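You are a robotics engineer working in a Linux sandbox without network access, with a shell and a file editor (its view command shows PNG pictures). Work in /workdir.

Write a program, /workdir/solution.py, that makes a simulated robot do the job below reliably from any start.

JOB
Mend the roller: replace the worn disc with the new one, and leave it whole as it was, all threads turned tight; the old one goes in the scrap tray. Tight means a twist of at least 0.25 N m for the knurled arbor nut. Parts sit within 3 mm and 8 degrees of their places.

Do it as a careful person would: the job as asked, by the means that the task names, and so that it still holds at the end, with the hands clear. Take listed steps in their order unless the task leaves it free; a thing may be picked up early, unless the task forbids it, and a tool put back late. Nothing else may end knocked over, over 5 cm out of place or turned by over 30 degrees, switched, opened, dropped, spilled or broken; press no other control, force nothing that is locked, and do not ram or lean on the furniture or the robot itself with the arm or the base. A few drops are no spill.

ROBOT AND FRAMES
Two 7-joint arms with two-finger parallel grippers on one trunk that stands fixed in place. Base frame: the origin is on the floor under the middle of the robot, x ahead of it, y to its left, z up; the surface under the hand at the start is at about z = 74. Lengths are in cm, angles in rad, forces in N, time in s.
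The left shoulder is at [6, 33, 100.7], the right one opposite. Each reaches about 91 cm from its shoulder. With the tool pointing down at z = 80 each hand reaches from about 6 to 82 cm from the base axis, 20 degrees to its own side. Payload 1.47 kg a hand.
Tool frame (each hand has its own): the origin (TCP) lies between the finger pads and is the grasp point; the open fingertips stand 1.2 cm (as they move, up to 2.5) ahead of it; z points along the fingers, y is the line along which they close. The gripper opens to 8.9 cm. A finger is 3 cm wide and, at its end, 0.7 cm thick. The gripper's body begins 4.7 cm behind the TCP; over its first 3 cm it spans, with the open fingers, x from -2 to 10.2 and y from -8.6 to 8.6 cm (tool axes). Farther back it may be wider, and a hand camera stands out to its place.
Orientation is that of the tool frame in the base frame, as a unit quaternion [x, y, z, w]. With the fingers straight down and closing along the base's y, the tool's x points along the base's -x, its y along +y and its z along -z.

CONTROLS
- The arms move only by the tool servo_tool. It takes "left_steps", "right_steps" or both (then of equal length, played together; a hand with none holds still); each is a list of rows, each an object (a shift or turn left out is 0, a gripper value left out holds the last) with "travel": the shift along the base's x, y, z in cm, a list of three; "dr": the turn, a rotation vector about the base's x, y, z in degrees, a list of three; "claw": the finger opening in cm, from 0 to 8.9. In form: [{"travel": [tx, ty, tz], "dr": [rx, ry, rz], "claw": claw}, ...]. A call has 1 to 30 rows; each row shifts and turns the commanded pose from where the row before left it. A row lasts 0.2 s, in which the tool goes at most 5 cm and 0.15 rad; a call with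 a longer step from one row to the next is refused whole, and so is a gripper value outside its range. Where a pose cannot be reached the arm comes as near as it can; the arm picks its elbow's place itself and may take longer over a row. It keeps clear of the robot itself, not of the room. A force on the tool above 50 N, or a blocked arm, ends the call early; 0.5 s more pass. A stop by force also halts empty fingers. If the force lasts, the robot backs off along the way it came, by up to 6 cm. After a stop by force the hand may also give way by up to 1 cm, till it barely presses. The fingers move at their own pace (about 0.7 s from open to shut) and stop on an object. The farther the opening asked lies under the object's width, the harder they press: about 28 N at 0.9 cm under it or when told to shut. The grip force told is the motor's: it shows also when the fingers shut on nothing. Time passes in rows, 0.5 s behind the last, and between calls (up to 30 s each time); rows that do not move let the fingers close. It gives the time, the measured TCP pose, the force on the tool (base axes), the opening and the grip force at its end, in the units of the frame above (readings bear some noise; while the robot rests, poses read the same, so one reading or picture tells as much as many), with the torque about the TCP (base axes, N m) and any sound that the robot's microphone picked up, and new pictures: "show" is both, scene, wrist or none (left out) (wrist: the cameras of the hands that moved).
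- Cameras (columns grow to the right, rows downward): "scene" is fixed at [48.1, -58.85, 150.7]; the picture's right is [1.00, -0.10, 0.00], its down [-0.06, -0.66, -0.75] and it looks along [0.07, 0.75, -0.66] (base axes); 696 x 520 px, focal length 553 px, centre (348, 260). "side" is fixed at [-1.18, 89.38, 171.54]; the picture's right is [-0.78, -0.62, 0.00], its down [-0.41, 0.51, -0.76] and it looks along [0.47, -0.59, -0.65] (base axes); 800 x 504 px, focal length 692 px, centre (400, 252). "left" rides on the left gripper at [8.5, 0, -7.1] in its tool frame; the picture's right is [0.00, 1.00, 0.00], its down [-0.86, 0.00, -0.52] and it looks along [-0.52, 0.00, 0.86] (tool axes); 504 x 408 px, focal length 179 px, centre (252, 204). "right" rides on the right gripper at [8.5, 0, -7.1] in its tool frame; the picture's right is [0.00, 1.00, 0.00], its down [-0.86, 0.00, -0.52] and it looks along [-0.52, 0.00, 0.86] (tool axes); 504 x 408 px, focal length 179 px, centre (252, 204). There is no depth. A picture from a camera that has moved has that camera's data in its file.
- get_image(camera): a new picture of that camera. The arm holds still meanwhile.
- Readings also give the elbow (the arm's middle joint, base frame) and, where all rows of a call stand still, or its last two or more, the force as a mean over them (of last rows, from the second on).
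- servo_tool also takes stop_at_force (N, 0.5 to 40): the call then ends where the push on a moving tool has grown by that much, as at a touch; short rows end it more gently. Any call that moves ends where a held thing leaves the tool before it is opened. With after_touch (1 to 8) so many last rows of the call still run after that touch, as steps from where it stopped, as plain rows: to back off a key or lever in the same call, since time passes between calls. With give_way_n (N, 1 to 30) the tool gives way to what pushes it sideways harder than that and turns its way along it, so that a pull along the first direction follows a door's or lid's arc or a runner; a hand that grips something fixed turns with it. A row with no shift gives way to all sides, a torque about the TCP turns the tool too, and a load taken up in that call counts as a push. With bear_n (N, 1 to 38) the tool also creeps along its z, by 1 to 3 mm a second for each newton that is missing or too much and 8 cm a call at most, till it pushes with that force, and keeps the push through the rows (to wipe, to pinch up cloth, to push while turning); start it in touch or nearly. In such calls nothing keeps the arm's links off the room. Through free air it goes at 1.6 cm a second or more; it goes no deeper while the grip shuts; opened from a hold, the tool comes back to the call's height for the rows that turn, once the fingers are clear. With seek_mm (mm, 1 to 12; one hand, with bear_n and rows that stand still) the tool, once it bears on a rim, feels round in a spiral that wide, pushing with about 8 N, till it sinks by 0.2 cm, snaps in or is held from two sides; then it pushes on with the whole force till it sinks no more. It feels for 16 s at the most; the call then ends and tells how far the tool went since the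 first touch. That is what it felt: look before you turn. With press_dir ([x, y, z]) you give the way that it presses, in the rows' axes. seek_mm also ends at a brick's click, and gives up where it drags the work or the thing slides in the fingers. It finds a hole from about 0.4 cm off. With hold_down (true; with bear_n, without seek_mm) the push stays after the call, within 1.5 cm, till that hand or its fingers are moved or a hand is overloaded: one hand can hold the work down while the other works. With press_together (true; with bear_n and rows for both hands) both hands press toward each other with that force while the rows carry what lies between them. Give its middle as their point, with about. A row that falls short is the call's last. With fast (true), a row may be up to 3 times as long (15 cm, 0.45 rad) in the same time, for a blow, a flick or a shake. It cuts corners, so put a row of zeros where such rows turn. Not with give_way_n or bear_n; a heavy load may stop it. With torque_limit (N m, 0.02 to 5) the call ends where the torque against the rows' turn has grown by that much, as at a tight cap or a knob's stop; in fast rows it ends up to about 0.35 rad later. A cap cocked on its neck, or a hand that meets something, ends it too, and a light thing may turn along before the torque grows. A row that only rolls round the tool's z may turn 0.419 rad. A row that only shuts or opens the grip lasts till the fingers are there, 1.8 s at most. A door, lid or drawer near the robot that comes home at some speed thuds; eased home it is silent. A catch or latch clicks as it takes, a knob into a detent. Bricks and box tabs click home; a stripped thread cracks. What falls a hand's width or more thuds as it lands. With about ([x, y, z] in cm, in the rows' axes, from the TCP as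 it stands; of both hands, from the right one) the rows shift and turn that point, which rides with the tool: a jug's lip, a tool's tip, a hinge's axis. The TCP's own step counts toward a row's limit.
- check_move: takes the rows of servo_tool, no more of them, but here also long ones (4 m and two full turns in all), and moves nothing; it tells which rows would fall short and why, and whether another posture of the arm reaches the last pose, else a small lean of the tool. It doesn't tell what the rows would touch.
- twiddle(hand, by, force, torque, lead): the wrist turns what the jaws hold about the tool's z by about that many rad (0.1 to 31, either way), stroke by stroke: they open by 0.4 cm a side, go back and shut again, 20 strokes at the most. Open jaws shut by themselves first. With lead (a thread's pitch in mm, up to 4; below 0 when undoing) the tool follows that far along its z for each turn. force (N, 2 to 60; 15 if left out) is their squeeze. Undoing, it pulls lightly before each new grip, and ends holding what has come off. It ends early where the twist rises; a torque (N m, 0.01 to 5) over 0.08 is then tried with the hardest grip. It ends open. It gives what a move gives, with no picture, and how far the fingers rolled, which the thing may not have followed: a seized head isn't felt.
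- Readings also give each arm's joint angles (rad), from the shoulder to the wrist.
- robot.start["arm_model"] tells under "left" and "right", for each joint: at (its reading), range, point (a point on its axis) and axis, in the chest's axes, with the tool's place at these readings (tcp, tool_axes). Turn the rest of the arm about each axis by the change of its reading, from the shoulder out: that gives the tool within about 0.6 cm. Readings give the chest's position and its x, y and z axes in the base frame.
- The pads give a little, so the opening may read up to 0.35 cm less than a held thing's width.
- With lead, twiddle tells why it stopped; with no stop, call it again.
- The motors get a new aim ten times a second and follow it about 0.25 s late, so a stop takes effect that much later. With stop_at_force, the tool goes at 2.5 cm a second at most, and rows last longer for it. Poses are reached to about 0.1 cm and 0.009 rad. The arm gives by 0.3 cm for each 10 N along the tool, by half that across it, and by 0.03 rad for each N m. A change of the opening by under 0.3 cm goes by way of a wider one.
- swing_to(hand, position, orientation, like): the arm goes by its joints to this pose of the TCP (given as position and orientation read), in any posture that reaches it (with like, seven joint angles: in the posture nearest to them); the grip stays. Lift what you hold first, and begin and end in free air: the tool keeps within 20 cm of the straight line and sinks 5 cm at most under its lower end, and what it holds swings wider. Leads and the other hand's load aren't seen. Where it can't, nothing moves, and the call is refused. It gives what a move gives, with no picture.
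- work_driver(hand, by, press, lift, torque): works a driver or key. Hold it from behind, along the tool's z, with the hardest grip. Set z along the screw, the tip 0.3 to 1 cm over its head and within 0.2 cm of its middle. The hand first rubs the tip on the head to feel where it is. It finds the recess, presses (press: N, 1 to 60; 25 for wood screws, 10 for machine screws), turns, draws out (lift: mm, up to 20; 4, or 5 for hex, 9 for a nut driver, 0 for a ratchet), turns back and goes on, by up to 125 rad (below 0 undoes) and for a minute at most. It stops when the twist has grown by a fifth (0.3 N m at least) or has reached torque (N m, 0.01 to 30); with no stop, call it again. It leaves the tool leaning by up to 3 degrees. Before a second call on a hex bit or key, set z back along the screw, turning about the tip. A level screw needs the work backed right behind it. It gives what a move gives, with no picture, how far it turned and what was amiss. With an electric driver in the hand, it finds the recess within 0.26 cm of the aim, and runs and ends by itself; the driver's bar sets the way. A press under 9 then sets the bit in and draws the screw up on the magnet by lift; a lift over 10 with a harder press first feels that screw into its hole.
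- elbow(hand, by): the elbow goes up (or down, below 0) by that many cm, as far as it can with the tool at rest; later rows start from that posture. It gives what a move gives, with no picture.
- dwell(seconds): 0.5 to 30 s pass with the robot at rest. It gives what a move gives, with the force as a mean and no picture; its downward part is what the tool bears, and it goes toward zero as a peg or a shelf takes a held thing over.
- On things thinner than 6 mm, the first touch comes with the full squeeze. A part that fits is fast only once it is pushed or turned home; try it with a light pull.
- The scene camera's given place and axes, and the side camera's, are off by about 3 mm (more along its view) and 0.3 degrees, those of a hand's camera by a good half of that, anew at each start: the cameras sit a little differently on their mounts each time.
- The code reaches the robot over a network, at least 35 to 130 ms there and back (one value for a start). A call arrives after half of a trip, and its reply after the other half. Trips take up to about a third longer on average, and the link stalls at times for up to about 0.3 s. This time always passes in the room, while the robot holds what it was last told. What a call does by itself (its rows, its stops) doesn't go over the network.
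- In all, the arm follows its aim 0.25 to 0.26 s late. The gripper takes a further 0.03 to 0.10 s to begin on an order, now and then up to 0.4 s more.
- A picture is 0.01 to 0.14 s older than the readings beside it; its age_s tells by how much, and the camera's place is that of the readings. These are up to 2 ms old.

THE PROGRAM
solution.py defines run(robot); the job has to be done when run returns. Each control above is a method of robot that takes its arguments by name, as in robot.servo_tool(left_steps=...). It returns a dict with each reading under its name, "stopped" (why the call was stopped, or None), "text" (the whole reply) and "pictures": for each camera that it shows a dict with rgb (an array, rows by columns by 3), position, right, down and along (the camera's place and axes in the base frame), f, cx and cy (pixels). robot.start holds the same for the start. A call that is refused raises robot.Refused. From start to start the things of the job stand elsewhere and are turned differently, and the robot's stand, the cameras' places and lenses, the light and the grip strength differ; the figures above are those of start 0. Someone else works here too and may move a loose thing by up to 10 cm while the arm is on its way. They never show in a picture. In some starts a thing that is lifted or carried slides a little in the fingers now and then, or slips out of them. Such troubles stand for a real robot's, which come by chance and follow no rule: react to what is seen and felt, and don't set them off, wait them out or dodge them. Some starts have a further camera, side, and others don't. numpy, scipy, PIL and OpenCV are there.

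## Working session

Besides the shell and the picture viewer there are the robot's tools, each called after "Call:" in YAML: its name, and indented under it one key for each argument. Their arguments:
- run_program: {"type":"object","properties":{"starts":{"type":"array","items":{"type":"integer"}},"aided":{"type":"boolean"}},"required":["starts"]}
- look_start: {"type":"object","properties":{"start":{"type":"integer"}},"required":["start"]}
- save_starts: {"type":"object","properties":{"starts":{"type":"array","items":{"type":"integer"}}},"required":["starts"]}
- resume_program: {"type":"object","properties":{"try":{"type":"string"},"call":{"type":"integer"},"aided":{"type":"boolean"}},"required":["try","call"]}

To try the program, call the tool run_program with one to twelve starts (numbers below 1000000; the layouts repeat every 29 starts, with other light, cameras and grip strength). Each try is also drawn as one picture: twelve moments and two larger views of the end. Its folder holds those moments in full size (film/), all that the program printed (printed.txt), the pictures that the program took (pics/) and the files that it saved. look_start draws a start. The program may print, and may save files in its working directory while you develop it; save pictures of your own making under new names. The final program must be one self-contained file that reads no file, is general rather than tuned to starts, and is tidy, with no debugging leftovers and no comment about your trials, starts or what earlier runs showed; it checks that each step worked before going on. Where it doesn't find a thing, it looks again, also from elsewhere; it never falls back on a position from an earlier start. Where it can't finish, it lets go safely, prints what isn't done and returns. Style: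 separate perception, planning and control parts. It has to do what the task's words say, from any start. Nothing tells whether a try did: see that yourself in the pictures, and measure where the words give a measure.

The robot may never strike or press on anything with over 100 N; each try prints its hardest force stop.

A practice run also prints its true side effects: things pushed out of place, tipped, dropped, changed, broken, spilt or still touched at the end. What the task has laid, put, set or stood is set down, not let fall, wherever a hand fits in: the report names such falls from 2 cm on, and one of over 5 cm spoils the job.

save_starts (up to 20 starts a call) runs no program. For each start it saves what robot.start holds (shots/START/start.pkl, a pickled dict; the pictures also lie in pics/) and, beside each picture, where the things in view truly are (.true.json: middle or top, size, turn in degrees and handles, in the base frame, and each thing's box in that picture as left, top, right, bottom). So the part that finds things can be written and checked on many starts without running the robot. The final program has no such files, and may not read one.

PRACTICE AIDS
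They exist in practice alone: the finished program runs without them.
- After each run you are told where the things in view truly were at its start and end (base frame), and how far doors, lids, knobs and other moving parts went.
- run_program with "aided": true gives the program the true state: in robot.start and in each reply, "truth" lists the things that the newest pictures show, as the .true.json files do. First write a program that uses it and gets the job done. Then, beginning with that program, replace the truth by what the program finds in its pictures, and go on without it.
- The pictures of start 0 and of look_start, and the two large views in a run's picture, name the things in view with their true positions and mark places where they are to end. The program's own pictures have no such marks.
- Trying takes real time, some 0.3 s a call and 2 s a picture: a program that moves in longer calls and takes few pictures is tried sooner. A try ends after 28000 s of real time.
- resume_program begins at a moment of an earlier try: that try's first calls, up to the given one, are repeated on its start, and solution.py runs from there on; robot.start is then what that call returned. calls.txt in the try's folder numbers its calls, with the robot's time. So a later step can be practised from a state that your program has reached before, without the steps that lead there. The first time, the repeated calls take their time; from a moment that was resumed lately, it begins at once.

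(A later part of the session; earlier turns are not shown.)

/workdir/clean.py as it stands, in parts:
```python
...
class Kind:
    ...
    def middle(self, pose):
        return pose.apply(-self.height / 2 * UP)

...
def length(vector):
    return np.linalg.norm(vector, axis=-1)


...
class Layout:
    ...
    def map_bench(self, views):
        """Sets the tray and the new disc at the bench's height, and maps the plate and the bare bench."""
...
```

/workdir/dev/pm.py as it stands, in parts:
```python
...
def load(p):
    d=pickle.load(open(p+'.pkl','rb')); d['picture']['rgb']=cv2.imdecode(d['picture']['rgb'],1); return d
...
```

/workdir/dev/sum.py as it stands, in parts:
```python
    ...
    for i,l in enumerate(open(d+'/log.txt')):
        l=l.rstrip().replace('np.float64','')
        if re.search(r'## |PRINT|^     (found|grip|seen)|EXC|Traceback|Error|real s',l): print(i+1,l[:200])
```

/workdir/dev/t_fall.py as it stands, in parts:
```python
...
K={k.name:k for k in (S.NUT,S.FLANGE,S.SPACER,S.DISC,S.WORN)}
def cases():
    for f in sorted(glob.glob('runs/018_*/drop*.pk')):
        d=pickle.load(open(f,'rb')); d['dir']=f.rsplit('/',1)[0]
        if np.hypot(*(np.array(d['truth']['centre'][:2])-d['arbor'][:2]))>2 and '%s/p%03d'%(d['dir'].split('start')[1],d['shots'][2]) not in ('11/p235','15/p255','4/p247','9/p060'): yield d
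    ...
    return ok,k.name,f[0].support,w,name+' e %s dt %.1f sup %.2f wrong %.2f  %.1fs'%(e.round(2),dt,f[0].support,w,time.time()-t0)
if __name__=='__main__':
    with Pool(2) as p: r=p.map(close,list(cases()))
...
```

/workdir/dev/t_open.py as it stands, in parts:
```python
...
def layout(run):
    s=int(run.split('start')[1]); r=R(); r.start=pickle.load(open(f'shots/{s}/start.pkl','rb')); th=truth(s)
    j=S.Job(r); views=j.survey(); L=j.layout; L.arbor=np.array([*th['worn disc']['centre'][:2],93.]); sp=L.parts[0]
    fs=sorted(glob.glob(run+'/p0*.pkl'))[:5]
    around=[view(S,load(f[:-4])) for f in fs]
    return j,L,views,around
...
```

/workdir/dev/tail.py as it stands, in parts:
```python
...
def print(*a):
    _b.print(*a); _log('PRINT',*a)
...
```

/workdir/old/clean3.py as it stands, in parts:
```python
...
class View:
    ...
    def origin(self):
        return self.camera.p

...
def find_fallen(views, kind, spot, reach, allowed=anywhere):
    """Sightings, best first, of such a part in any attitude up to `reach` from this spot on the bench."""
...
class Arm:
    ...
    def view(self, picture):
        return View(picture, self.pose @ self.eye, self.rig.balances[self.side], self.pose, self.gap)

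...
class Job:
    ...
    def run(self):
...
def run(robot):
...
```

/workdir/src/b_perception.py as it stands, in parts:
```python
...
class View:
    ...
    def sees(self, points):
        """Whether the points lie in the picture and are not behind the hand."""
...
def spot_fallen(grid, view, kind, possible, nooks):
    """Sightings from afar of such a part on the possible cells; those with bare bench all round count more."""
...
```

```bash
cd /workdir && export OMP_NUM_THREADS=1 OPENBLAS_NUM_THREADS=1 && python3 - <<'EOF'
import sys; sys.path[:0]=['.','dev','old']
from t_fall import *
import clean3 as O
import collections
print(collections.Counter((d['kind'],round(d['truth']['tilt']/15)*15) for d in cases()))
a=[]
for d in cases():
    if 60<d['truth']['tilt']<120:
        t=d['truth']; c=t['centre']
        a+=['%s/p%03d:%f,%f,%f,5'%(d['dir'],n,*c) for n in d['shots'][1:]]
        vs=[view(O,load('%s/p%03d'%(d['dir'],n))) for n in d['shots'][1:]]
        k={k.name:k for k in (O.NUT,O.FLANGE,O.SPACER,O.DISC,O.WORN)}[d['kind']]
        f=O.find_fallen(vs,k,np.array([*c[:2],74.0]),3.0); print(d['dir'],d['kind'],t['tilt'],len(vs),f[0].support,[v.origin.round(0) for v in vs],c)
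import subprocess; subprocess.run(['python3','dev/pm.py','pics/side1.png','220','6']+a)
EOF
```

```text
Counter({('disc', 0): 23, ('flange', 0): 14, ('spacer', 180): 11, ('worn disc', 0): 9, ('flange', 180): 8, ('nut', 0): 7, ('nut', 180): 6, ('spacer', 0): 5, ('worn disc', 15): 5, ('disc', 15): 4, ('nut', 90): 3, ('disc', 180): 3, ('spacer', 90): 2, ('worn disc', 180): 2, ('nut', 135): 1, ('spacer', 30): 1, ('spacer', 45): 1})
runs/018_start0 spacer 90 3 1.7501143685745877 [array([ 55.,  21., 106.]), array([60., 14., 97.]), array([ 52.,  10., 106.])] [54.7, 15.4, 76.0]
runs/018_start10 spacer 90 3 2.0146917845515393 [array([50., 26., 97.]), array([55., 19., 97.]), array([46., 15., 93.])] [49.4, 20.3, 76.0]
runs/018_start3 nut 90 3 1.2021681719196542 [array([34., -1., 89.]), array([44., -0., 90.]), array([42., -9., 89.])] [39.3, -4.2, 75.9]
runs/018_start5 nut 90 3 0.6369971548462163 [array([48., 24., 89.]), array([53., 16., 89.]), array([44., 13., 89.])] [47.4, 18.5, 75.9]
runs/018_start8 nut 90 3 1.4455513011931995 [array([17., 25., 89.]), array([25., 30., 89.]), array([29., 21., 89.])] [23.4, 24.5, 75.9]
```

View /workdir/pics/side1.png

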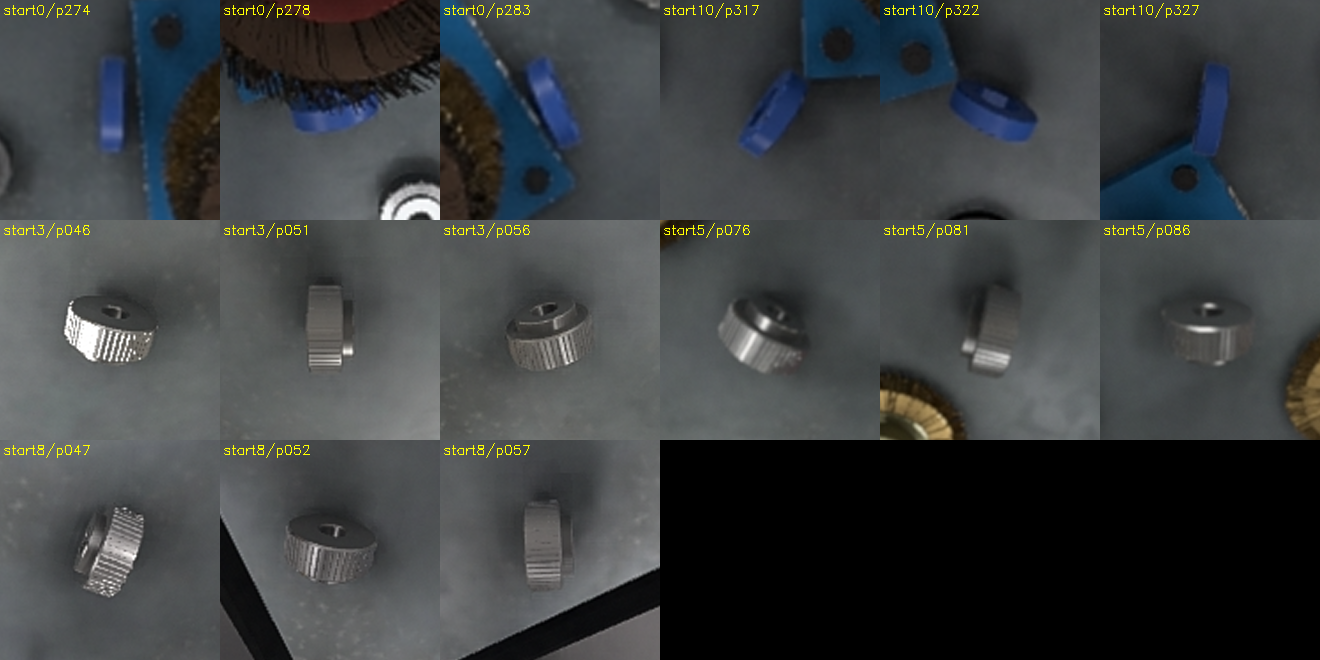

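```bash
cd /workdir && export OMP_NUM_THREADS=1 OPENBLAS_NUM_THREADS=1 && cat dev/t_open.py | head -30; cat > dev/t_far.py <<'EOF'
import sys; sys.path[:0]=['.','dev']
from t_fall import *
from t_open import layout
from functools import lru_cache
@lru_cache(None)
def lay(run):
    j,L,views,around=layout(run); L.map_bench(views+around); return L
def far(d):
    S.cv2.setNumThreads(1)
    k=K[d['kind']]; t=d['truth']; p=load('%s/p%03d'%(d['dir'],d['shots'][0])); v=view(S,p); c=np.array(t['centre']); L=lay(d['dir']); G=L.grid
    name='%s/p%03d %s tilt %d ra %.0f dist %.0f'%(d['dir'][5:],d['shots'][0],k.name,t['tilt'],S.length(c[:2]-d['arbor'][:2]),S.length(c-v.origin))
    oth=[q['centre'][:2] for q in p['truth'] if 'centre' in q and S.length(np.array(q['centre'])-c)>0.5 and (k.name in('nut','flange') or q['name']==t['name']) and 'scrap' not in q['name']]
    oth=np.array(oth+[d['arbor'][:2]])
    base=(S.length(G.xy[...,None,:]-oth).min(-1)>2.5)&(L.open_map>0.5)&(S.length(G.xy-d['arbor'][:2])>5)
    f=S.spot_fallen(G,v,k,base,L.nooks); f.sort(key=lambda s:-s.support)
    good=[s.support for s in f if S.length(k.middle(s.pose)[:2]-c[:2])<2.0 and s.support>-5]; bad=[s for s in f if S.length(k.middle(s.pose)[:2]-c[:2])>=2.0]
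    g=good[0] if good else -9
    return k.name,g,[s.support for s in bad],bool(v.sees(c[None])[0]),name+' good %.2f bad %s'%(g,[(round(s.support,1),(k.middle(s.pose)[:2]-d['arbor'][:2]).round(0).tolist()) for s in bad[:2]])
if __name__=='__main__':
    with Pool(2) as p: r=p.map(far,list(cases()))
    for k,g,b,seen,txt in r:
        if g<0.8 or max(b,default=-9)>g-0.2: print('' if seen else 'UNSEEN',txt.replace('np.float64',''))
    for k in K:
        print(k,'good',np.percentile([x[1] for x in r if x[0]==k],[10,25,50,100]).round(2),'bad',np.percentile([max(x[2],default=-9) for x in r if x[0]==k],[25,50,90,100]).round(2))
EOF
time timeout 570 python3 dev/t_far.py
```

```text
import sys,glob,pickle,numpy as np,cv2
sys.path[:0]=['.','dev']
from pm import load
from t_reg import view
import clean as S
from col import truth
class R:
    class Refused(Exception): pass
def layout(run):
    s=int(run.split('start')[1]); r=R(); r.start=pickle.load(open(f'shots/{s}/start.pkl','rb')); th=truth(s)
    j=S.Job(r); views=j.survey(); L=j.layout; L.arbor=np.array([*th['worn disc']['centre'][:2],93.]); sp=L.parts[0]
    fs=sorted(glob.glob(run+'/p0*.pkl'))[:5]
    around=[view(S,load(f[:-4])) for f in fs]
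    return j,L,views,around
if __name__=='__main__':
    ims=[]
    for run in sorted(glob.glob('runs/015_*'))+sorted(glob.glob('runs/014_*')):
        j,L,views,around=layout(run); sp=L.parts[0]
        L.open_map=S.open_bench(L.grid,views+around,[(L.arbor[:2],10.5),(sp.pose.p[:2],7),(L.tray.p[:2],14)])
        im=cv2.applyColorMap(np.clip(L.open_map*10+60*(L.open_map>0),0,220).astype(np.uint8),cv2.COLORMAP_BONE)
        P=lambda xy:tuple(map(int,((np.array(xy[:2])-L.grid.corner)*2)[::-1]))
        cv2.circle(im,P(L.arbor),12,(0,255,0)); cv2.circle(im,P(L.tray.p),16,(0,0,255))
        for y in (33,-33): cv2.circle(im,P([6,y]),140,(0,200,200))
        im=im[::-1,::-1].copy(); cv2.putText(im,run[14:]+' %d'%len(views),(3,14),0,.5,(0,0,255)); ims.append(np.pad(im,((2,2),(2,2),(0,0)),constant_values=255))
    cv2.imwrite('pics/m.png',np.vstack([np.hstack(ims[i:i+4]) for i in range(0,16,4)]))
real	9m30.026s
user	0m1.135s
sys	0m0.174s
```

```bash
cd /workdir && export OMP_NUM_THREADS=1 OPENBLAS_NUM_THREADS=1 && pkill -f t_far; (python3 dev/t_far.py > dev/far2.txt 2>&1 &) ; sleep 5; grep -n "scoop\|SCOOP\|LAY" -r exp/*.py | head; ls exp; sed -n 160,215p runs/020_start16/log.txt | cut -c1-200 | head -5; grep -n -A16 '>> regrasp' runs/020_start16/log.txt | cut -c1-190 | head -60
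```

```text
calib.py
chord.py
drops.py
inject.py
scoop.py
#114 t405 l 3r [0.0, 0.0, 0.67] g8.0 -> p[66.4, 8.04, 97.19] h-22.6 lean[0.0, -0.0] F[0.3, -0.5, -2.1] gap3.98 q7 0.0  
#115 t406 l dwell g- -> p[66.39, 8.03, 97.2] h-22.6 lean[0.0, -0.0] F[-0.3, -0.1, -1.8] gap3.98 q7 0.0  
#116 image left
     find worn disc r0.6 () {'coloured': False} -> [66.37, 8.03, 95.46] turn -0.0 tilt [-0.5, 0.2] sup 0.81  TRUE [66.5, 8.0, 95.6] yaw 0 tilt 0
     find worn disc r1.5 () {'height_sd': 0.4, 'tilt_sd': 0.1, 'coloured': False} -> [66.22, 8.11, 95.29] turn 0.2 tilt [0.1, 0.1] sup 0.81  TRUE [66.5, 8.0, 95.6] yaw 0 tilt 0
285:>> regrasp disc
286-#198 check every row is in reach
287-#199 t575 l 30r [-8.71, 17.43, -15.9] claw 3.2 g- -> p[58.22, 28.64, 83.12] h45.1 lean[28.8, -28.8] F[0.9, -0.1, 0.4] gap3.24 q7 -0.7  
288-#200 t578 l 13r [-0.12, 0.07, -5.08] g6.0 -> p[58.02, 28.73, 77.96] h45.1 lean[28.5, -28.5] F[0.3, 0.2, -0.8] gap3.24 q7 -0.9  
289-#201 t581 l 7r [0.06, -0.0, -0.92] g6.0 -> p[58.13, 28.77, 77.34] h44.7 lean[28.6, -28.7] F[0.1, 0.6, 0.5] gap3.24 q7 -0.9 STOP stopped in row 7 (left hand): the force on the tool change
290-#202 t582 l 1r [0.0, 0.0, 0.1] g10.0 -> p[58.11, 28.74, 77.34] h44.6 lean[28.5, -28.9] F[0.9, 0.5, 0.3] gap3.24 q7 -0.9  
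291-#203 t583 l 4r [0.92, -0.94, 0.29] g6.0 -> p[58.98, 27.78, 77.62] h45.1 lean[28.7, -28.6] F[1.0, 0.8, 0.0] gap3.24 q7 -0.9  
292-#204 t585 l 7r [0.73, -0.68, 0.22] g6.0 -> p[59.66, 27.08, 77.86] h45.1 lean[28.7, -28.6] F[-0.8, 1.5, -0.1] gap3.24 q7 -0.8  
293-#205 t587 l 8r [0.33, -0.26, 0.98] g6.0 -> p[60.0, 26.89, 78.86] h45.1 lean[28.5, -28.3] F[0.0, 0.0, -0.5] gap3.24 q7 -0.8  
294-#206 t590 l 9r [0.41, -0.5, 1.18] g6.0 -> p[60.45, 26.35, 80.02] h45.1 lean[28.8, -28.6] F[0.6, 0.6, -0.3] gap3.24 q7 -0.7  
295-#207 t593 l 13r [0.6, -0.59, 1.72] g6.0 -> p[61.2, 25.66, 81.73] h45.1 lean[28.8, -28.6] F[0.2, 0.8, -0.2] gap3.24 q7 -0.7  
296-#208 t596 l 13r [0.56, -0.61, 1.61] g6.0 -> p[61.64, 25.03, 83.31] h44.7 lean[28.6, -28.9] F[0.6, -1.3, 1.0] gap3.24 q7 -0.6  
297-#209 t597 l 1r [0.0, 0.0, 0.0] claw 0.0 g- -> p[61.64, 25.05, 83.3] h44.8 lean[28.6, -28.8] F[0.9, 1.1, 0.3] gap0.00 q7 -0.6  
298-#210 t598 l 1r [0.0, 0.0, 0.0] claw 3.2 g- -> p[61.64, 25.05, 83.29] h44.8 lean[28.6, -28.8] F[-0.1, -0.5, -0.2] gap3.23 q7 -0.6  
299-PRINT Trying again: the fingers did not close on the disc.
300->> put_on disc
301->> search disc
--
319:>> regrasp disc
320-#223 check every row is in reach
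321-#224 t642 l 10r [-5.77, 3.03, -4.44] claw 3.2 g- -> p[59.37, 27.46, 83.1] h-135.0 lean[28.6, -28.4] F[0.9, -0.1, 0.0] gap3.22 q7 -2.8  
322-#225 t645 l 13r [-0.01, 0.06, -5.06] g6.0 -> p[59.29, 27.59, 77.85] h-135.1 lean[28.6, -28.9] F[-0.6, 1.2, 1.1] gap3.22 q7 -2.8  
323-#226 t647 l 6r [0.06, -0.06, -0.81] g6.0 -> p[59.35, 27.49, 77.33] h-135.1 lean[28.5, -28.8] F[0.5, 0.1, 0.6] gap3.22 q7 -2.8 STOP stopped in row 6 (left hand): the force on the tool cha
324-#227 t648 l 1r [0.0, 0.0, 0.1] g10.0 -> p[59.34, 27.5, 77.42] h-135.1 lean[28.6, -28.9] F[-0.6, -0.3, 0.8] gap3.22 q7 -2.8  
325-#228 t649 l 4r [0.93, -0.91, 0.23] g6.0 -> p[60.25, 26.55, 77.62] h-135.1 lean[28.6, -28.9] F[-0.8, -0.3, 0.6] gap3.22 q7 -2.8  
326-#229 t651 l 7r [0.73, -0.65, 0.21] g6.0 -> p[60.97, 25.97, 77.87] h-134.7 lean[29.0, -28.3] F[-0.1, 0.0, 0.6] gap3.22 q7 -2.8  
327-#230 t654 l 8r [0.29, -0.35, 0.96] g6.0 -> p[61.29, 25.66, 78.81] h-135.0 lean[28.6, -28.7] F[0.1, 0.8, 0.0] gap3.22 q7 -2.8  
328-#231 t656 l 10r [0.4, -0.47, 1.22] g6.0 -> p[61.71, 25.11, 79.93] h-135.1 lean[28.5, -28.8] F[-0.9, -0.5, 0.1] gap3.22 q7 -2.7  
329-#232 t660 l 14r [0.61, -0.55, 1.8] g6.0 -> p[62.24, 24.51, 81.85] h-135.0 lean[28.8, -28.5] F[-0.7, 0.6, -0.3] gap3.22 q7 -2.7  
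330-#233 t663 l 13r [0.79, -0.66, 1.48] g6.0 -> p[63.08, 23.87, 83.23] h-135.0 lean[28.8, -28.5] F[-0.2, 0.0, 0.2] gap3.22 q7 -2.7  
331-#234 t664 l 1r [0.0, 0.0, 0.0] claw 0.0 g- -> p[63.09, 23.87, 83.23] h-135.0 lean[28.8, -28.5] F[0.5, 0.1, 0.8] gap0.00 q7 -2.7  
332-#235 t665 l 1r [0.0, 0.0, 0.0] claw 3.2 g- -> p[63.09, 23.87, 83.23] h-135.0 lean[28.8, -28.5] F[0.1, 0.3, -0.2] gap3.18 q7 -2.7  
333-PRINT Trying again: the fingers did not close on the disc.
334->> put_on disc
335->> search disc
--
361:>> regrasp disc
362-#254 check every row is in reach
363-#255 t747 l 29r [-4.71, 3.58, -4.52] claw 3.2 g- -> p[61.88, 27.36, 83.04] h29.8 lean[19.9, -35.4] F[0.4, 0.3, -0.1] gap3.17 q7 -0.6  
364-#256 t751 l 13r [0.03, 0.02, -5.0] g6.0 -> p[61.91, 27.35, 78.09] h30.1 lean[20.3, -35.1] F[0.2, -1.2, -0.6] gap3.17 q7 -0.7  
365-#257 t753 l 8r [0.01, 0.04, -1.05] g6.0 -> p[61.89, 27.29, 77.31] h30.1 lean[20.4, -35.0] F[0.6, -1.1, 1.1] gap3.17 q7 -0.8 STOP stopped in row 8 (left hand): the force on the tool chang
366-#258 t754 l 1r [0.0, 0.0, 0.1] g10.0 -> p[61.86, 27.29, 77.38] h30.2 lean[20.4, -35.0] F[-0.2, 0.4, -0.7] gap3.17 q7 -0.8  
367-#259 t755 l 4r [0.68, -1.06, 0.24] g6.0 -> p[62.5, 26.22, 77.58] h30.1 lean[20.4, -35.0] F[-0.4, 0.8, -0.1] gap3.17 q7 -0.7  
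368-#260 t757 l 7r [0.57, -0.82, 0.23] g6.0 -> p[63.09, 25.39, 77.75] h29.7 lean[20.3, -34.9] F[0.7, 0.4, -0.4] gap3.17 q7 -0.7  
369-#261 t760 l 8r [0.18, -0.34, 1.06] g6.0 -> p[63.23, 25.11, 78.85] h30.0 lean[20.0, -35.2] F[-0.2, 0.0, 0.1] gap3.17 q7 -0.7  
370-#262 t762 l 9r [0.34, -0.58, 1.16] g6.0 -> p[63.62, 24.62, 80.12] h30.1 lean[20.3, -34.9] F[0.3, -1.4, -0.5] gap3.17 q7 -0.7  
371-#263 t765 l 13r [0.4, -0.87, 1.59] g6.0 -> p[63.97, 23.77, 81.5] h30.1 lean[20.4, -35.3] F[-0.5, 0.7, -0.6] gap3.17 q7 -0.6  
372-#264 t766 l 3r [0.28, -0.46, 0.94] g6.0 -> p[64.29, 23.24, 82.58] h29.7 lean[20.1, -35.1] F[0.0, 0.3, -0.2] gap3.17 q7 -0.6  
373-#265 t768 l 6r [0.23, -0.35, 0.73] g6.0 -> p[64.57, 22.85, 83.21] h30.2 lean[20.3, -35.0] F[-0.1, 0.5, 0.0] gap3.17 q7 -0.6  
374-#266 t769 l 1r [0.0, 0.0, 0.0] claw 0.0 g- -> p[64.57, 22.85, 83.22] h30.2 lean[20.3, -35.0] F[0.2, 0.2, 0.0] gap0.02 q7 -0.6  
375-#267 t770 l 1r [0.0, 0.0, 0.0] claw 3.2 g- -> p[64.57, 22.85, 83.21] h30.2 lean[20.3, -35.0] F[-1.1, 0.1, -0.8] gap3.23 q7 -0.6  
376-PRINT Trying again: the fingers did not close on the disc.
377->> put_on disc
--
409:>> regrasp disc
410-#289 check every row is in reach
411-#290 t868 l 10r [-5.73, 1.91, -4.36] claw 3.2 g- -> p[60.93, 25.42, 83.16] h-135.0 lean[28.8, -28.6] F[-0.1, 0.6, 0.2] gap3.18 q7 -2.4  
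412-#291 t871 l 13r [0.0, 0.06, -5.12] g6.0 -> p[60.93, 25.44, 78.06] h-135.0 lean[28.8, -28.6] F[-0.5, 0.1, 0.8] gap3.18 q7 -2.5  
413-#292 t873 l 7r [0.0, 0.05, -1.02] g6.0 -> p[60.84, 25.49, 77.32] h-134.9 lean[28.5, -28.8] F[-0.5, 0.4, 1.3] gap3.18 q7 -2.5 STOP stopped in row 7 (left hand): the force on the tool chan
414-#293 t874 l 1r [0.0, 0.0, 0.1] g10.0 -> p[60.84, 25.49, 77.4] h-135.0 lean[28.5, -28.9] F[-0.3, 0.2, 0.0] gap3.18 q7 -2.5  
```

```bash
cd /workdir && cat exp/scoop.py; ls -d runs/017*; grep -n -B1 -A28 '## ' runs/017_start*/log.txt | cut -d/ -f2- | cut -c1-200 | sed -n 1,90p
```

```text
def dirn(a): return np.array([np.cos(a), np.sin(a), 0.0])
def slanted(pose, toward, angle): return Pose(spin(angle*np.cross(-UP, dirn(toward))) @ pose.R, pose.p)
def tilt_to(arm, goal, step=3.0):
    start = arm.pose; v = spin_vector(goal.R @ start.R.T)
    n = int(np.ceil(1.5*max(length(v)/0.14, length(goal.p-start.p)/step, 1)))
    sh = np.linspace(0,1,n+1); sh = sh*sh*(3-2*sh)
    return arm.play([{"travel": ((goal.p-start.p)*d).tolist(), "dr": np.degrees(v*d).tolist()} for d in np.diff(sh)])
def disc(job):
    for cam in ('scene','left','right'):
        job.rig.picture(cam)
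        o=[t for t in _S['truth'] if t['name']=='disc' and length(np.array(t['centre'][:2])-job.layout.arbor[:2])>2]
        if o: return o[0]
def show(job, name, A):
    t=disc(job)
    _log('   ##', name, t and (t['centre'], t['tilt'], t['foot_top_z']), 'q', _np(A.reading('joint angles'),1), 'T', A.reading('ft_torque'))
def check(A, poses):
    rows=[]; last=A.pose
    for q in poses:
        rows.append({"travel":(q.p-last.p).tolist(),"dr":np.degrees(spin_vector(q.R@last.R.T)).tolist()}); last=q
    r=A.rig.robot.r.check_move(**{A.side+'_steps':rows})
    _log('CHECK', {k:v for k,v in r.items() if k not in ('pictures','truth')})
def _exp(robot):
    job = Job(robot); views = job.survey(); lay = job.layout
    known = [(lay.arbor[:2], 11), (lay.parts[0].pose.p[:2], 7), (lay.tray.p[:2], 14.0)]
    lay.open_map = open_bench(lay.grid, views, known)
    part=lay.parts[0]; A=job.worker; sg=1.0 if A.side=='left' else -1.0
    spot=lay.free_spot([A.side], part); _log('spot',spot)
    for k in range(4):
        t=disc(job)
        if t['tilt']>170: break
        part.pose=Pose.level(np.array(t['centre'])+[0,0,1.1]); part.where=ON_BENCH
        job.persist(job.pick, A, part)
        az=bearing(A.side,spot)+(-1 if spot[1]>lay.arbor[1] else 1)*1.9
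        job.travel(A, hand_pose([*spot,99],az))
        A.load=None
        check(A,[slanted(hand_pose([*spot,92],az),az,1.0),slanted(hand_pose([*spot,92],az),az,2.0)])
        tilt_to(A, slanted(hand_pose([*spot,92],az),az,2.0)); A.set_fingers(8.9)
        tilt_to(A, hand_pose([*spot,99],az)); show(job,'dropped',A)
    t=disc(job); c=np.array([*t['centre'][:2],74.0])
    if t['tilt']<170: return
    az=bearing(A.side,c)+(-1 if c[1]>lay.arbor[1] else 1)*1.3
    if dirn(az)@(lay.arbor-c)<0: az-=2*(-1 if c[1]>lay.arbor[1] else 1)*1.3
    hand=-np.sign(wrap(az-bearing(A.side,c)))
    def H(back,height,gap,az,hand):
        R=slanted(hand_pose(c,az+hand*np.pi/2),az,np.pi/4).R
        tip=np.array([0,-np.sign(R[2,1])*gap/2,finger_reach(gap)])
        return Pose(R,c-back*dirn(az)+height*UP-R@tip)
    G=3.2
    job.travel(A, hand_pose([*H(6.2,0,G,az,hand).p[:2],99],az+hand*np.pi/2),G)
    check(A,[H(6.2,12,G,az,hand),H(6.2,0.5,G,az,hand),H(1,7,G,az,hand)])
    A.move(H(6.2,12,G,az,hand)); A.feel_down(H(6.2,0.5,G,az,hand),0.8); z0=A.pose.p[2]-H(6.2,0.5,G,az,hand).p[2]; _log('touch',z0); show(job,'touched',A)
    A.approach(A.pose.shifted(0.1*UP),step=0.05); A.approach(A.pose.shifted(2.3*dirn(az)),step=0.15,guard=6.0); A.look(); show(job,'under',A)
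    p0=A.pose
    for fw,up in ((0.4,1.0),(1.0,2.2),(1.9,3.9),(2.9,5.5)):
        A.approach(p0.shifted(fw*dirn(az)+up*UP),step=0.2,guard=6.0); A.look(); show(job,'lift',A)
    A.set_fingers(0.0); A.look(); show(job,'shut',A)
    A.rise(6.0); show(job,'up',A)
    if A.gap<0.8: return
    A.move(hand_pose([*c[:2],89],az+hand*np.pi/2)); A.look(); show(job,'hanging',A)
    az2=az+np.pi; hand2=-hand
    A.move(H(1.6,10.0,1.2,az2,hand2)); show(job,'swung',A)
    A.approach(H(1.6,5.0,1.2,az2,hand2),step=0.15,guard=4.0); show(job,'rim down',A)
    A.set_fingers(2.0); show(job,'loose',A); A.set_fingers(G); show(job,'open',A)
    for back,h in ((2.6,4.0),(3.4,2.2),(3.8,0.75)):
        A.approach(H(back,h,G,az2,hand2),step=0.2,guard=6.0); show(job,'lower',A)
    A.approach(H(7.0,0.75,G,az2,hand2),step=0.2,guard=6.0); A.rise(5.0); show(job,'done',A)
def run(robot):
    _S['truth']=robot.start.get('truth')
    try: _exp(_Proxy(robot))
    except Exception: _log(_tb.format_exc())
runs/017_start14
runs/017_start2
runs/017_start5
runs/017_start9
017_start14/log.txt-35-#25 image scene
017_start14/log.txt:36:   ## dropped ([35.0, -39.1, 75.1], 0, [74.0, 76.2]) q [-0.5, -0.9, 0.7, 2.5, 0.5, 1.4, 1.4] T [ 0.03 -0.01  0.  ]
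017_start14/log.txt-37-#26 image scene
017_start14/log.txt-38->> pick right disc
017_start14/log.txt-39-#27 t62 r 10r [1.54, -17.01, 0.06] claw 6.0 g- -> p[35.06, -39.08, 99.06] h-35.7 lean[-0.4, -0.0] F[-0.3, -0.2, -0.2] gap6.01 q7 0.3  
017_start14/log.txt-40-#28 t68 r 30r [-0.05, -0.02, -14.6] g5.0 -> p[34.99, -39.0, 84.24] h-35.7 lean[0.0, 0.1] F[-0.9, 0.1, 0.0] gap6.01 q7 0.3  
017_start14/log.txt-41-#29 t69 r 3r [-0.01, -0.0, -1.46] g5.0 -> p[35.0, -38.99, 82.95] h-35.7 lean[0.1, 0.1] F[-0.2, -0.6, -0.4] gap6.01 q7 0.3  
017_start14/log.txt-42-#30 t70 r dwell g- -> p[34.99, -39.0, 82.96] h-35.7 lean[0.2, 0.2] F[-0.2, 0.0, 0.3] gap6.01 q7 0.3  
017_start14/log.txt-43-#31 image right
017_start14/log.txt-44-     find disc r2.5 () {} -> [34.94, -39.28, 76.17] turn 27.3 tilt [-0.2, 0.1] sup 0.69  TRUE [35.0, -39.1, 76.2] yaw 28 tilt 0
017_start14/log.txt-45-#32 t72 r 7r [-0.05, -0.28, -3.34] g5.0 -> p[34.95, -39.37, 79.58] h-35.7 lean[0.1, 0.1] F[0.8, 0.2, -0.6] gap6.01 q7 0.3  
017_start14/log.txt-46-#33 t74 r dwell g- -> p[34.96, -39.37, 79.59] h-35.7 lean[0.2, 0.2] F[0.6, 0.2, 0.5] gap6.01 q7 0.3  
017_start14/log.txt-47-#34 image right
017_start14/log.txt-48-     find disc r2.5 () {} -> [35.0, -39.34, 76.16] turn 28.2 tilt [-0.3, 0.0] sup 0.59  TRUE [35.0, -39.1, 76.2] yaw 28 tilt 0
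017_start14/log.txt-49-#35 t75 r 4r [0.04, 0.03, -1.78] g5.0 -> p[35.04, -39.35, 77.78] h-35.7 lean[-0.1, -0.3] F[0.9, -0.5, -0.2] gap6.01 q7 0.3  
017_start14/log.txt-50-#36 t76 r dwell g- -> p[35.04, -39.35, 77.8] h-35.7 lean[-0.1, -0.3] F[0.8, 0.1, -0.3] gap6.01 q7 0.3  
017_start14/log.txt-51-#37 image right
017_start14/log.txt-52-     find disc r2.5 () {} -> [35.02, -39.33, 76.12] turn 28.3 tilt [-0.3, 0.2] sup 0.54  TRUE [35.0, -39.1, 76.2] yaw 28 tilt 0
017_start14/log.txt-53-#38 t78 r 1r [0.0, 0.0, 0.0] claw 0.0 g- -> p[35.04, -39.33, 77.82] h-35.7 lean[-0.1, -0.3] F[0.8, -1.5, 0.4] gap4.00 q7 0.3  
017_start14/log.txt-54-#39 t79 r dwell g- -> p[35.04, -39.33, 77.82] h-35.7 lean[-0.1, -0.2] F[-0.3, 0.2, 0.8] gap4.00 q7 0.3  
017_start14/log.txt-55-#40 image right
017_start14/log.txt-56-     find disc r1.0 () {'coloured': False} -> [34.86, -39.47, 76.07] turn 28.1 tilt [-0.2, 0.1] sup 0.63  TRUE [34.9, -39.2, 76.2] yaw 28 tilt 0
017_start14/log.txt-57-#41 t82 r 11r [0.0, 0.0, 21.18] g- -> p[34.92, -39.46, 99.05] h-35.7 lean[-0.1, -0.2] F[0.3, 0.1, -2.8] gap4.00 q7 0.3  
017_start14/log.txt-58-#42 t85 r 10r [-1.42, 17.46, -0.05] g- -> p[33.62, -21.85, 98.82] h-87.0 lean[-0.1, -0.1] F[0.4, 0.4, -2.3] gap4.00 q7 1.4  
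017_start14/log.txt-59-CHECK {'stopped': None, 'text': 'every row is in reach', 'every row is in reach': ''}
017_start14/log.txt-60-#43 t90 r 22r [-0.12, -0.15, -6.82] g- -> p[33.55, -22.06, 92.01] h93.9 lean[2.8, -52.2] F[-0.3, 0.9, -1.9] gap4.00 q7 1.9  
017_start14/log.txt-61-#44 t91 r 1r [0.0, 0.0, 0.0] claw 8.9 g- -> p[33.54, -22.03, 92.02] h94.1 lean[2.6, -52.2] F[0.1, 0.1, -0.1] gap8.89 q7 1.9  heard: thud
017_start14/log.txt-62-#45 t96 r 22r [-0.04, 0.03, 6.98] g- -> p[33.41, -22.11, 98.99] h-87.0 lean[-0.1, -0.2] F[0.3, -0.2, 0.0] gap8.89 q7 1.4  
017_start14/log.txt-63-#46 image scene
017_start14/log.txt:64:   ## dropped ([34.0, -30.9, 75.1], 0, [74.0, 76.2]) q [-0.5, -0.8, 0.7, 2.5, 0.5, 1.4, 1.4] T [ 0.01 -0.02  0.02]
017_start14/log.txt-65-#47 image scene
017_start14/log.txt-66->> pick right disc
017_start14/log.txt-67-#48 t98 r 4r [0.59, -8.79, 0.01] claw 6.0 g- -> p[34.02, -30.94, 98.94] h-67.6 lean[0.1, -0.1] F[-0.2, 0.1, 0.3] gap6.02 q7 0.9  
017_start14/log.txt-68-#49 t104 r 30r [-0.02, 0.04, -14.94] g5.0 -> p[33.96, -30.77, 83.96] h-67.6 lean[0.2, -0.1] F[0.0, -0.2, 0.3] gap6.02 q7 0.9  
017_start14/log.txt-69-#50 t105 r 2r [-0.0, 0.0, -1.0] g5.0 -> p[33.98, -30.86, 82.95] h-67.7 lean[0.2, -0.1] F[0.3, -0.2, -0.1] gap6.02 q7 0.9  
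017_start14/log.txt-70-#51 t106 r dwell g- -> p[33.98, -30.85, 82.96] h-67.6 lean[0.2, -0.1] F[-0.7, -1.0, -0.1] gap6.02 q7 0.9  
017_start14/log.txt-71-#52 image right
017_start14/log.txt-72-     find disc r2.5 () {} -> [33.8, -31.09, 76.16] turn 24.7 tilt [-0.1, 0.2] sup 0.73  TRUE [34.0, -30.9, 76.2] yaw 25 tilt 0
017_start14/log.txt-73-#53 t108 r 7r [-0.18, -0.24, -3.35] g5.0 -> p[33.89, -31.02, 79.62] h-67.7 lean[-0.3, 0.2] F[0.4, -0.7, 0.1] gap6.02 q7 1.0  
017_start14/log.txt-74-#54 t110 r dwell g- -> p[33.88, -31.01, 79.63] h-67.6 lean[-0.3, 0.2] F[0.6, -0.7, 0.9] gap6.02 q7 1.0  
017_start14/log.txt-75-#55 image right
017_start14/log.txt-76-     find disc r2.5 () {} -> [33.78, -31.1, 76.12] turn 25.6 tilt [-0.3, 0.4] sup 0.78  TRUE [34.0, -30.9, 76.2] yaw 25 tilt 0
017_start14/log.txt-77-#56 t111 r 4r [-0.1, -0.09, -1.86] g5.0 -> p[33.73, -31.19, 77.79] h-67.6 lean[-0.1, -0.1] F[0.4, -0.2, -0.4] gap6.02 q7 1.0  
017_start14/log.txt-78-#57 t112 r dwell g- -> p[33.76, -31.19, 77.82] h-67.6 lean[0.0, -0.2] F[0.1, 0.3, 0.3] gap6.02 q7 1.0  
017_start14/log.txt-79-#58 image right
017_start14/log.txt-80-     find disc r2.5 () {} -> [33.8, -31.18, 76.1] turn 24.9 tilt [-0.3, 0.5] sup 0.77  TRUE [34.0, -30.9, 76.2] yaw 25 tilt 0
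017_start14/log.txt-81-#59 t114 r 1r [0.0, 0.0, 0.0] claw 0.0 g- -> p[33.79, -31.19, 77.87] h-67.6 lean[0.1, -0.1] F[-1.4, -0.5, 2.0] gap4.01 q7 1.0  
017_start14/log.txt-82-#60 t116 r dwell g- -> p[33.78, -31.19, 77.87] h-67.6 lean[0.1, -0.1] F[-0.1, 0.1, 0.4] gap4.01 q7 1.0  
017_start14/log.txt-83-#61 image right
017_start14/log.txt-84-     find disc r1.0 () {'coloured': False} -> [33.53, -31.15, 76.01] turn 25.6 tilt [-0.3, 0.6] sup 0.82  TRUE [33.7, -31.0, 76.2] yaw 25 tilt 0
017_start14/log.txt-85-#62 t119 r 11r [0.0, 0.0, 21.13] g- -> p[33.65, -31.14, 98.99] h-67.6 lean[0.1, -0.1] F[-0.7, 0.6, -2.3] gap4.01 q7 0.9  
017_start14/log.txt-86-#63 t120 r 5r [-0.15, 9.14, 0.01] g- -> p[33.52, -22.03, 99.06] h-86.9 lean[0.0, -0.0] F[0.6, 0.3, -2.4] gap4.01 q7 1.4  
017_start14/log.txt-87-CHECK {'stopped': None, 'text': 'every row is in reach', 'every row is in reach': ''}
017_start14/log.txt-88-#64 t125 r 22r [-0.02, 0.03, -7.06] g- -> p[33.58, -21.92, 91.85] h94.1 lean[2.6, -52.0] F[0.5, -1.0, -2.5] gap4.01 q7 1.9  
017_start14/log.txt-89-#65 t126 r 1r [0.0, 0.0, 0.0] claw 8.9 g- -> p[33.54, -21.94, 91.89] h93.4 lean[2.7, -51.9] F[0.4, -0.3, -0.1] gap8.89 q7 1.9  heard: thud
017_start14/log.txt-90-#66 t131 r 22r [-0.04, -0.06, 7.11] g- -> p[33.54, -21.97, 98.91] h-86.9 lean[-0.2, 0.5] F[-0.1, -0.4, 1.0] gap8.89 q7 1.4  
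017_start14/log.txt-91-#67 image scene
017_start14/log.txt:92:   ## dropped ([35.3, -19.1, 75.1], 180, [74.0, 76.2]) q [-0.5, -0.8, 0.7, 2.5, 0.5, 1.4, 1.4] T [-0.01  0.01  0.  ]
017_start14/log.txt-93-#68 image scene
017_start14/log.txt-94-#69 image scene
017_start14/log.txt-95-#70 t137 r 24r [-2.72, 8.04, 0.09] claw 3.2 g- -> p[30.84, -13.96, 99.05] h40.9 lean[0.1, -0.1] F[0.0, 0.0, -0.3] gap3.16 q7 -0.3  
017_start14/log.txt-96-CHECK {'stopped': None, 'text': 'every row is in reach', 'every row is in reach': ''}
017_start14/log.txt-97-#71 t140 r 9r [-0.02, 0.03, -10.15] g- -> p[30.83, -13.87, 88.93] h41.1 lean[26.6, -30.3] F[-0.6, 0.7, -0.1] gap3.16 q7 0.4  
017_start14/log.txt-98-#72 t144 r 22r [-0.01, -0.06, -10.93] g4.0 -> p[30.87, -13.83, 77.9] h40.8 lean[26.4, -30.7] F[-0.1, 0.8, 0.3] gap3.16 q7 0.6  
017_start14/log.txt-99-#73 t147 r 14r [-0.05, -0.1, -1.3] g4.0 -> p[30.88, -13.97, 77.3] h40.8 lean[26.4, -30.7] F[1.2, 0.4, -0.6] gap3.16 q7 0.6 STOP stopped in row 10 (right hand): the force on the 
017_start14/log.txt-100-touch -0.10338044355196985
017_start14/log.txt-101-#74 image scene
017_start14/log.txt:102:   ## touched ([35.3, -19.1, 75.1], 180, [74.0, 76.2]) q [-0.7, -0.6, 1.9, 2.7, -0.2, 0.6, 0.6] T [0.01 0.04 0.01]
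017_start14/log.txt-103-#75 t148 r 2r [0.0, 0.0, 0.1] g5.0 -> p[30.89, -13.95, 77.4] h40.8 lean[26.4, -30.6] F[0.3, 0.0, -0.8] gap3.16 q7 0.6  
017_start14/log.txt-104-#76 t152 r 16r [1.51, -1.74, 0.0] g6.0 -> p[32.32, -15.72, 77.46] h40.8 lean[26.4, -30.6] F[1.1, 0.5, -1.2] gap3.21 q7 0.5  
017_start14/log.txt-105-#77 t153 r dwell g- -> p[32.32, -15.72, 77.46] h40.8 lean[26.4, -30.6] F[0.1, 0.4, -0.7] gap3.21 q7 0.5  
017_start14/log.txt-106-#78 image right
017_start14/log.txt-107-#79 image scene
017_start14/log.txt:108:   ## under ([35.6, -19.4, 75.1], 179, [73.9, 76.3]) q [-0.7, -0.6, 1.8, 2.7, -0.2, 0.6, 0.5] T [0.   0.02 0.  ]
017_start14/log.txt-109-#80 t155 r 6r [0.26, -0.3, 1.0] g6.0 -> p[32.47, -16.04, 78.37] h40.8 lean[26.4, -30.6] F[-0.1, -0.7, -0.6] gap3.21 q7 0.5  
017_start14/log.txt-110-#81 t156 r dwell g- -> p[32.49, -16.02, 78.38] h40.8 lean[26.4, -30.6] F[0.2, 1.3, 0.0] gap3.21 q7 0.5  
017_start14/log.txt-111-#82 image right
017_start14/log.txt-112-#83 image scene
017_start14/log.txt:113:   ## lift ([35.8, -19.7, 75.4], 172, [73.3, 77.4]) q [-0.7, -0.6, 1.8, 2.7, -0.2, 0.6, 0.5] T [ 0.05 -0.06  0.01]
017_start14/log.txt-114-#84 t158 r 8r [0.48, -0.46, 1.28] g6.0 -> p[33.07, -16.53, 79.6] h40.8 lean[26.4, -30.6] F[0.2, 0.0, 0.1] gap3.21 q7 0.5  
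017_start14/log.txt-115-#85 t159 r dwell g- -> p[33.08, -16.52, 79.6] h40.8 lean[26.4, -30.6] F[0.2, -0.3, -0.9] gap3.21 q7 0.5  
017_start14/log.txt-116-#86 image right
017_start14/log.txt-117-#87 image scene
017_start14/log.txt:118:   ## lift ([36.1, -20.0, 75.7], 161, [72.4, 79.0]) q [-0.6, -0.6, 1.7, 2.7, -0.2, 0.6, 0.5] T [-0.01  0.01 -0.01]
017_start14/log.txt-119-#88 t162 r 10r [0.48, -0.64, 1.76] g6.0 -> p[33.55, -17.07, 81.51] h40.8 lean[26.4, -30.6] F[0.3, 0.3, -0.9] gap3.21 q7 0.5  
017_start14/log.txt-120-#89 t163 r dwell g- -> p[33.55, -17.07, 81.51] h40.8 lean[26.4, -30.6] F[-0.3, 0.9, 0.6] gap3.21 q7 0.5  
017_start14/log.txt-121-#90 image right
017_start14/log.txt-122-#91 image scene
017_start14/log.txt:123:   ## lift ([36.5, -20.5, 76.4], 150, [72.0, 80.9]) q [-0.5, -0.6, 1.6, 2.7, -0.2, 0.7, 0.5] T [-0.01  0.04  0.02]
017_start14/log.txt-124-#92 t166 r 10r [0.67, -0.84, 1.45] g6.0 -> p[34.23, -17.85, 82.92] h40.8 lean[26.4, -30.6] F[-0.6, -0.2, -1.0] gap3.21 q7 0.4  
```

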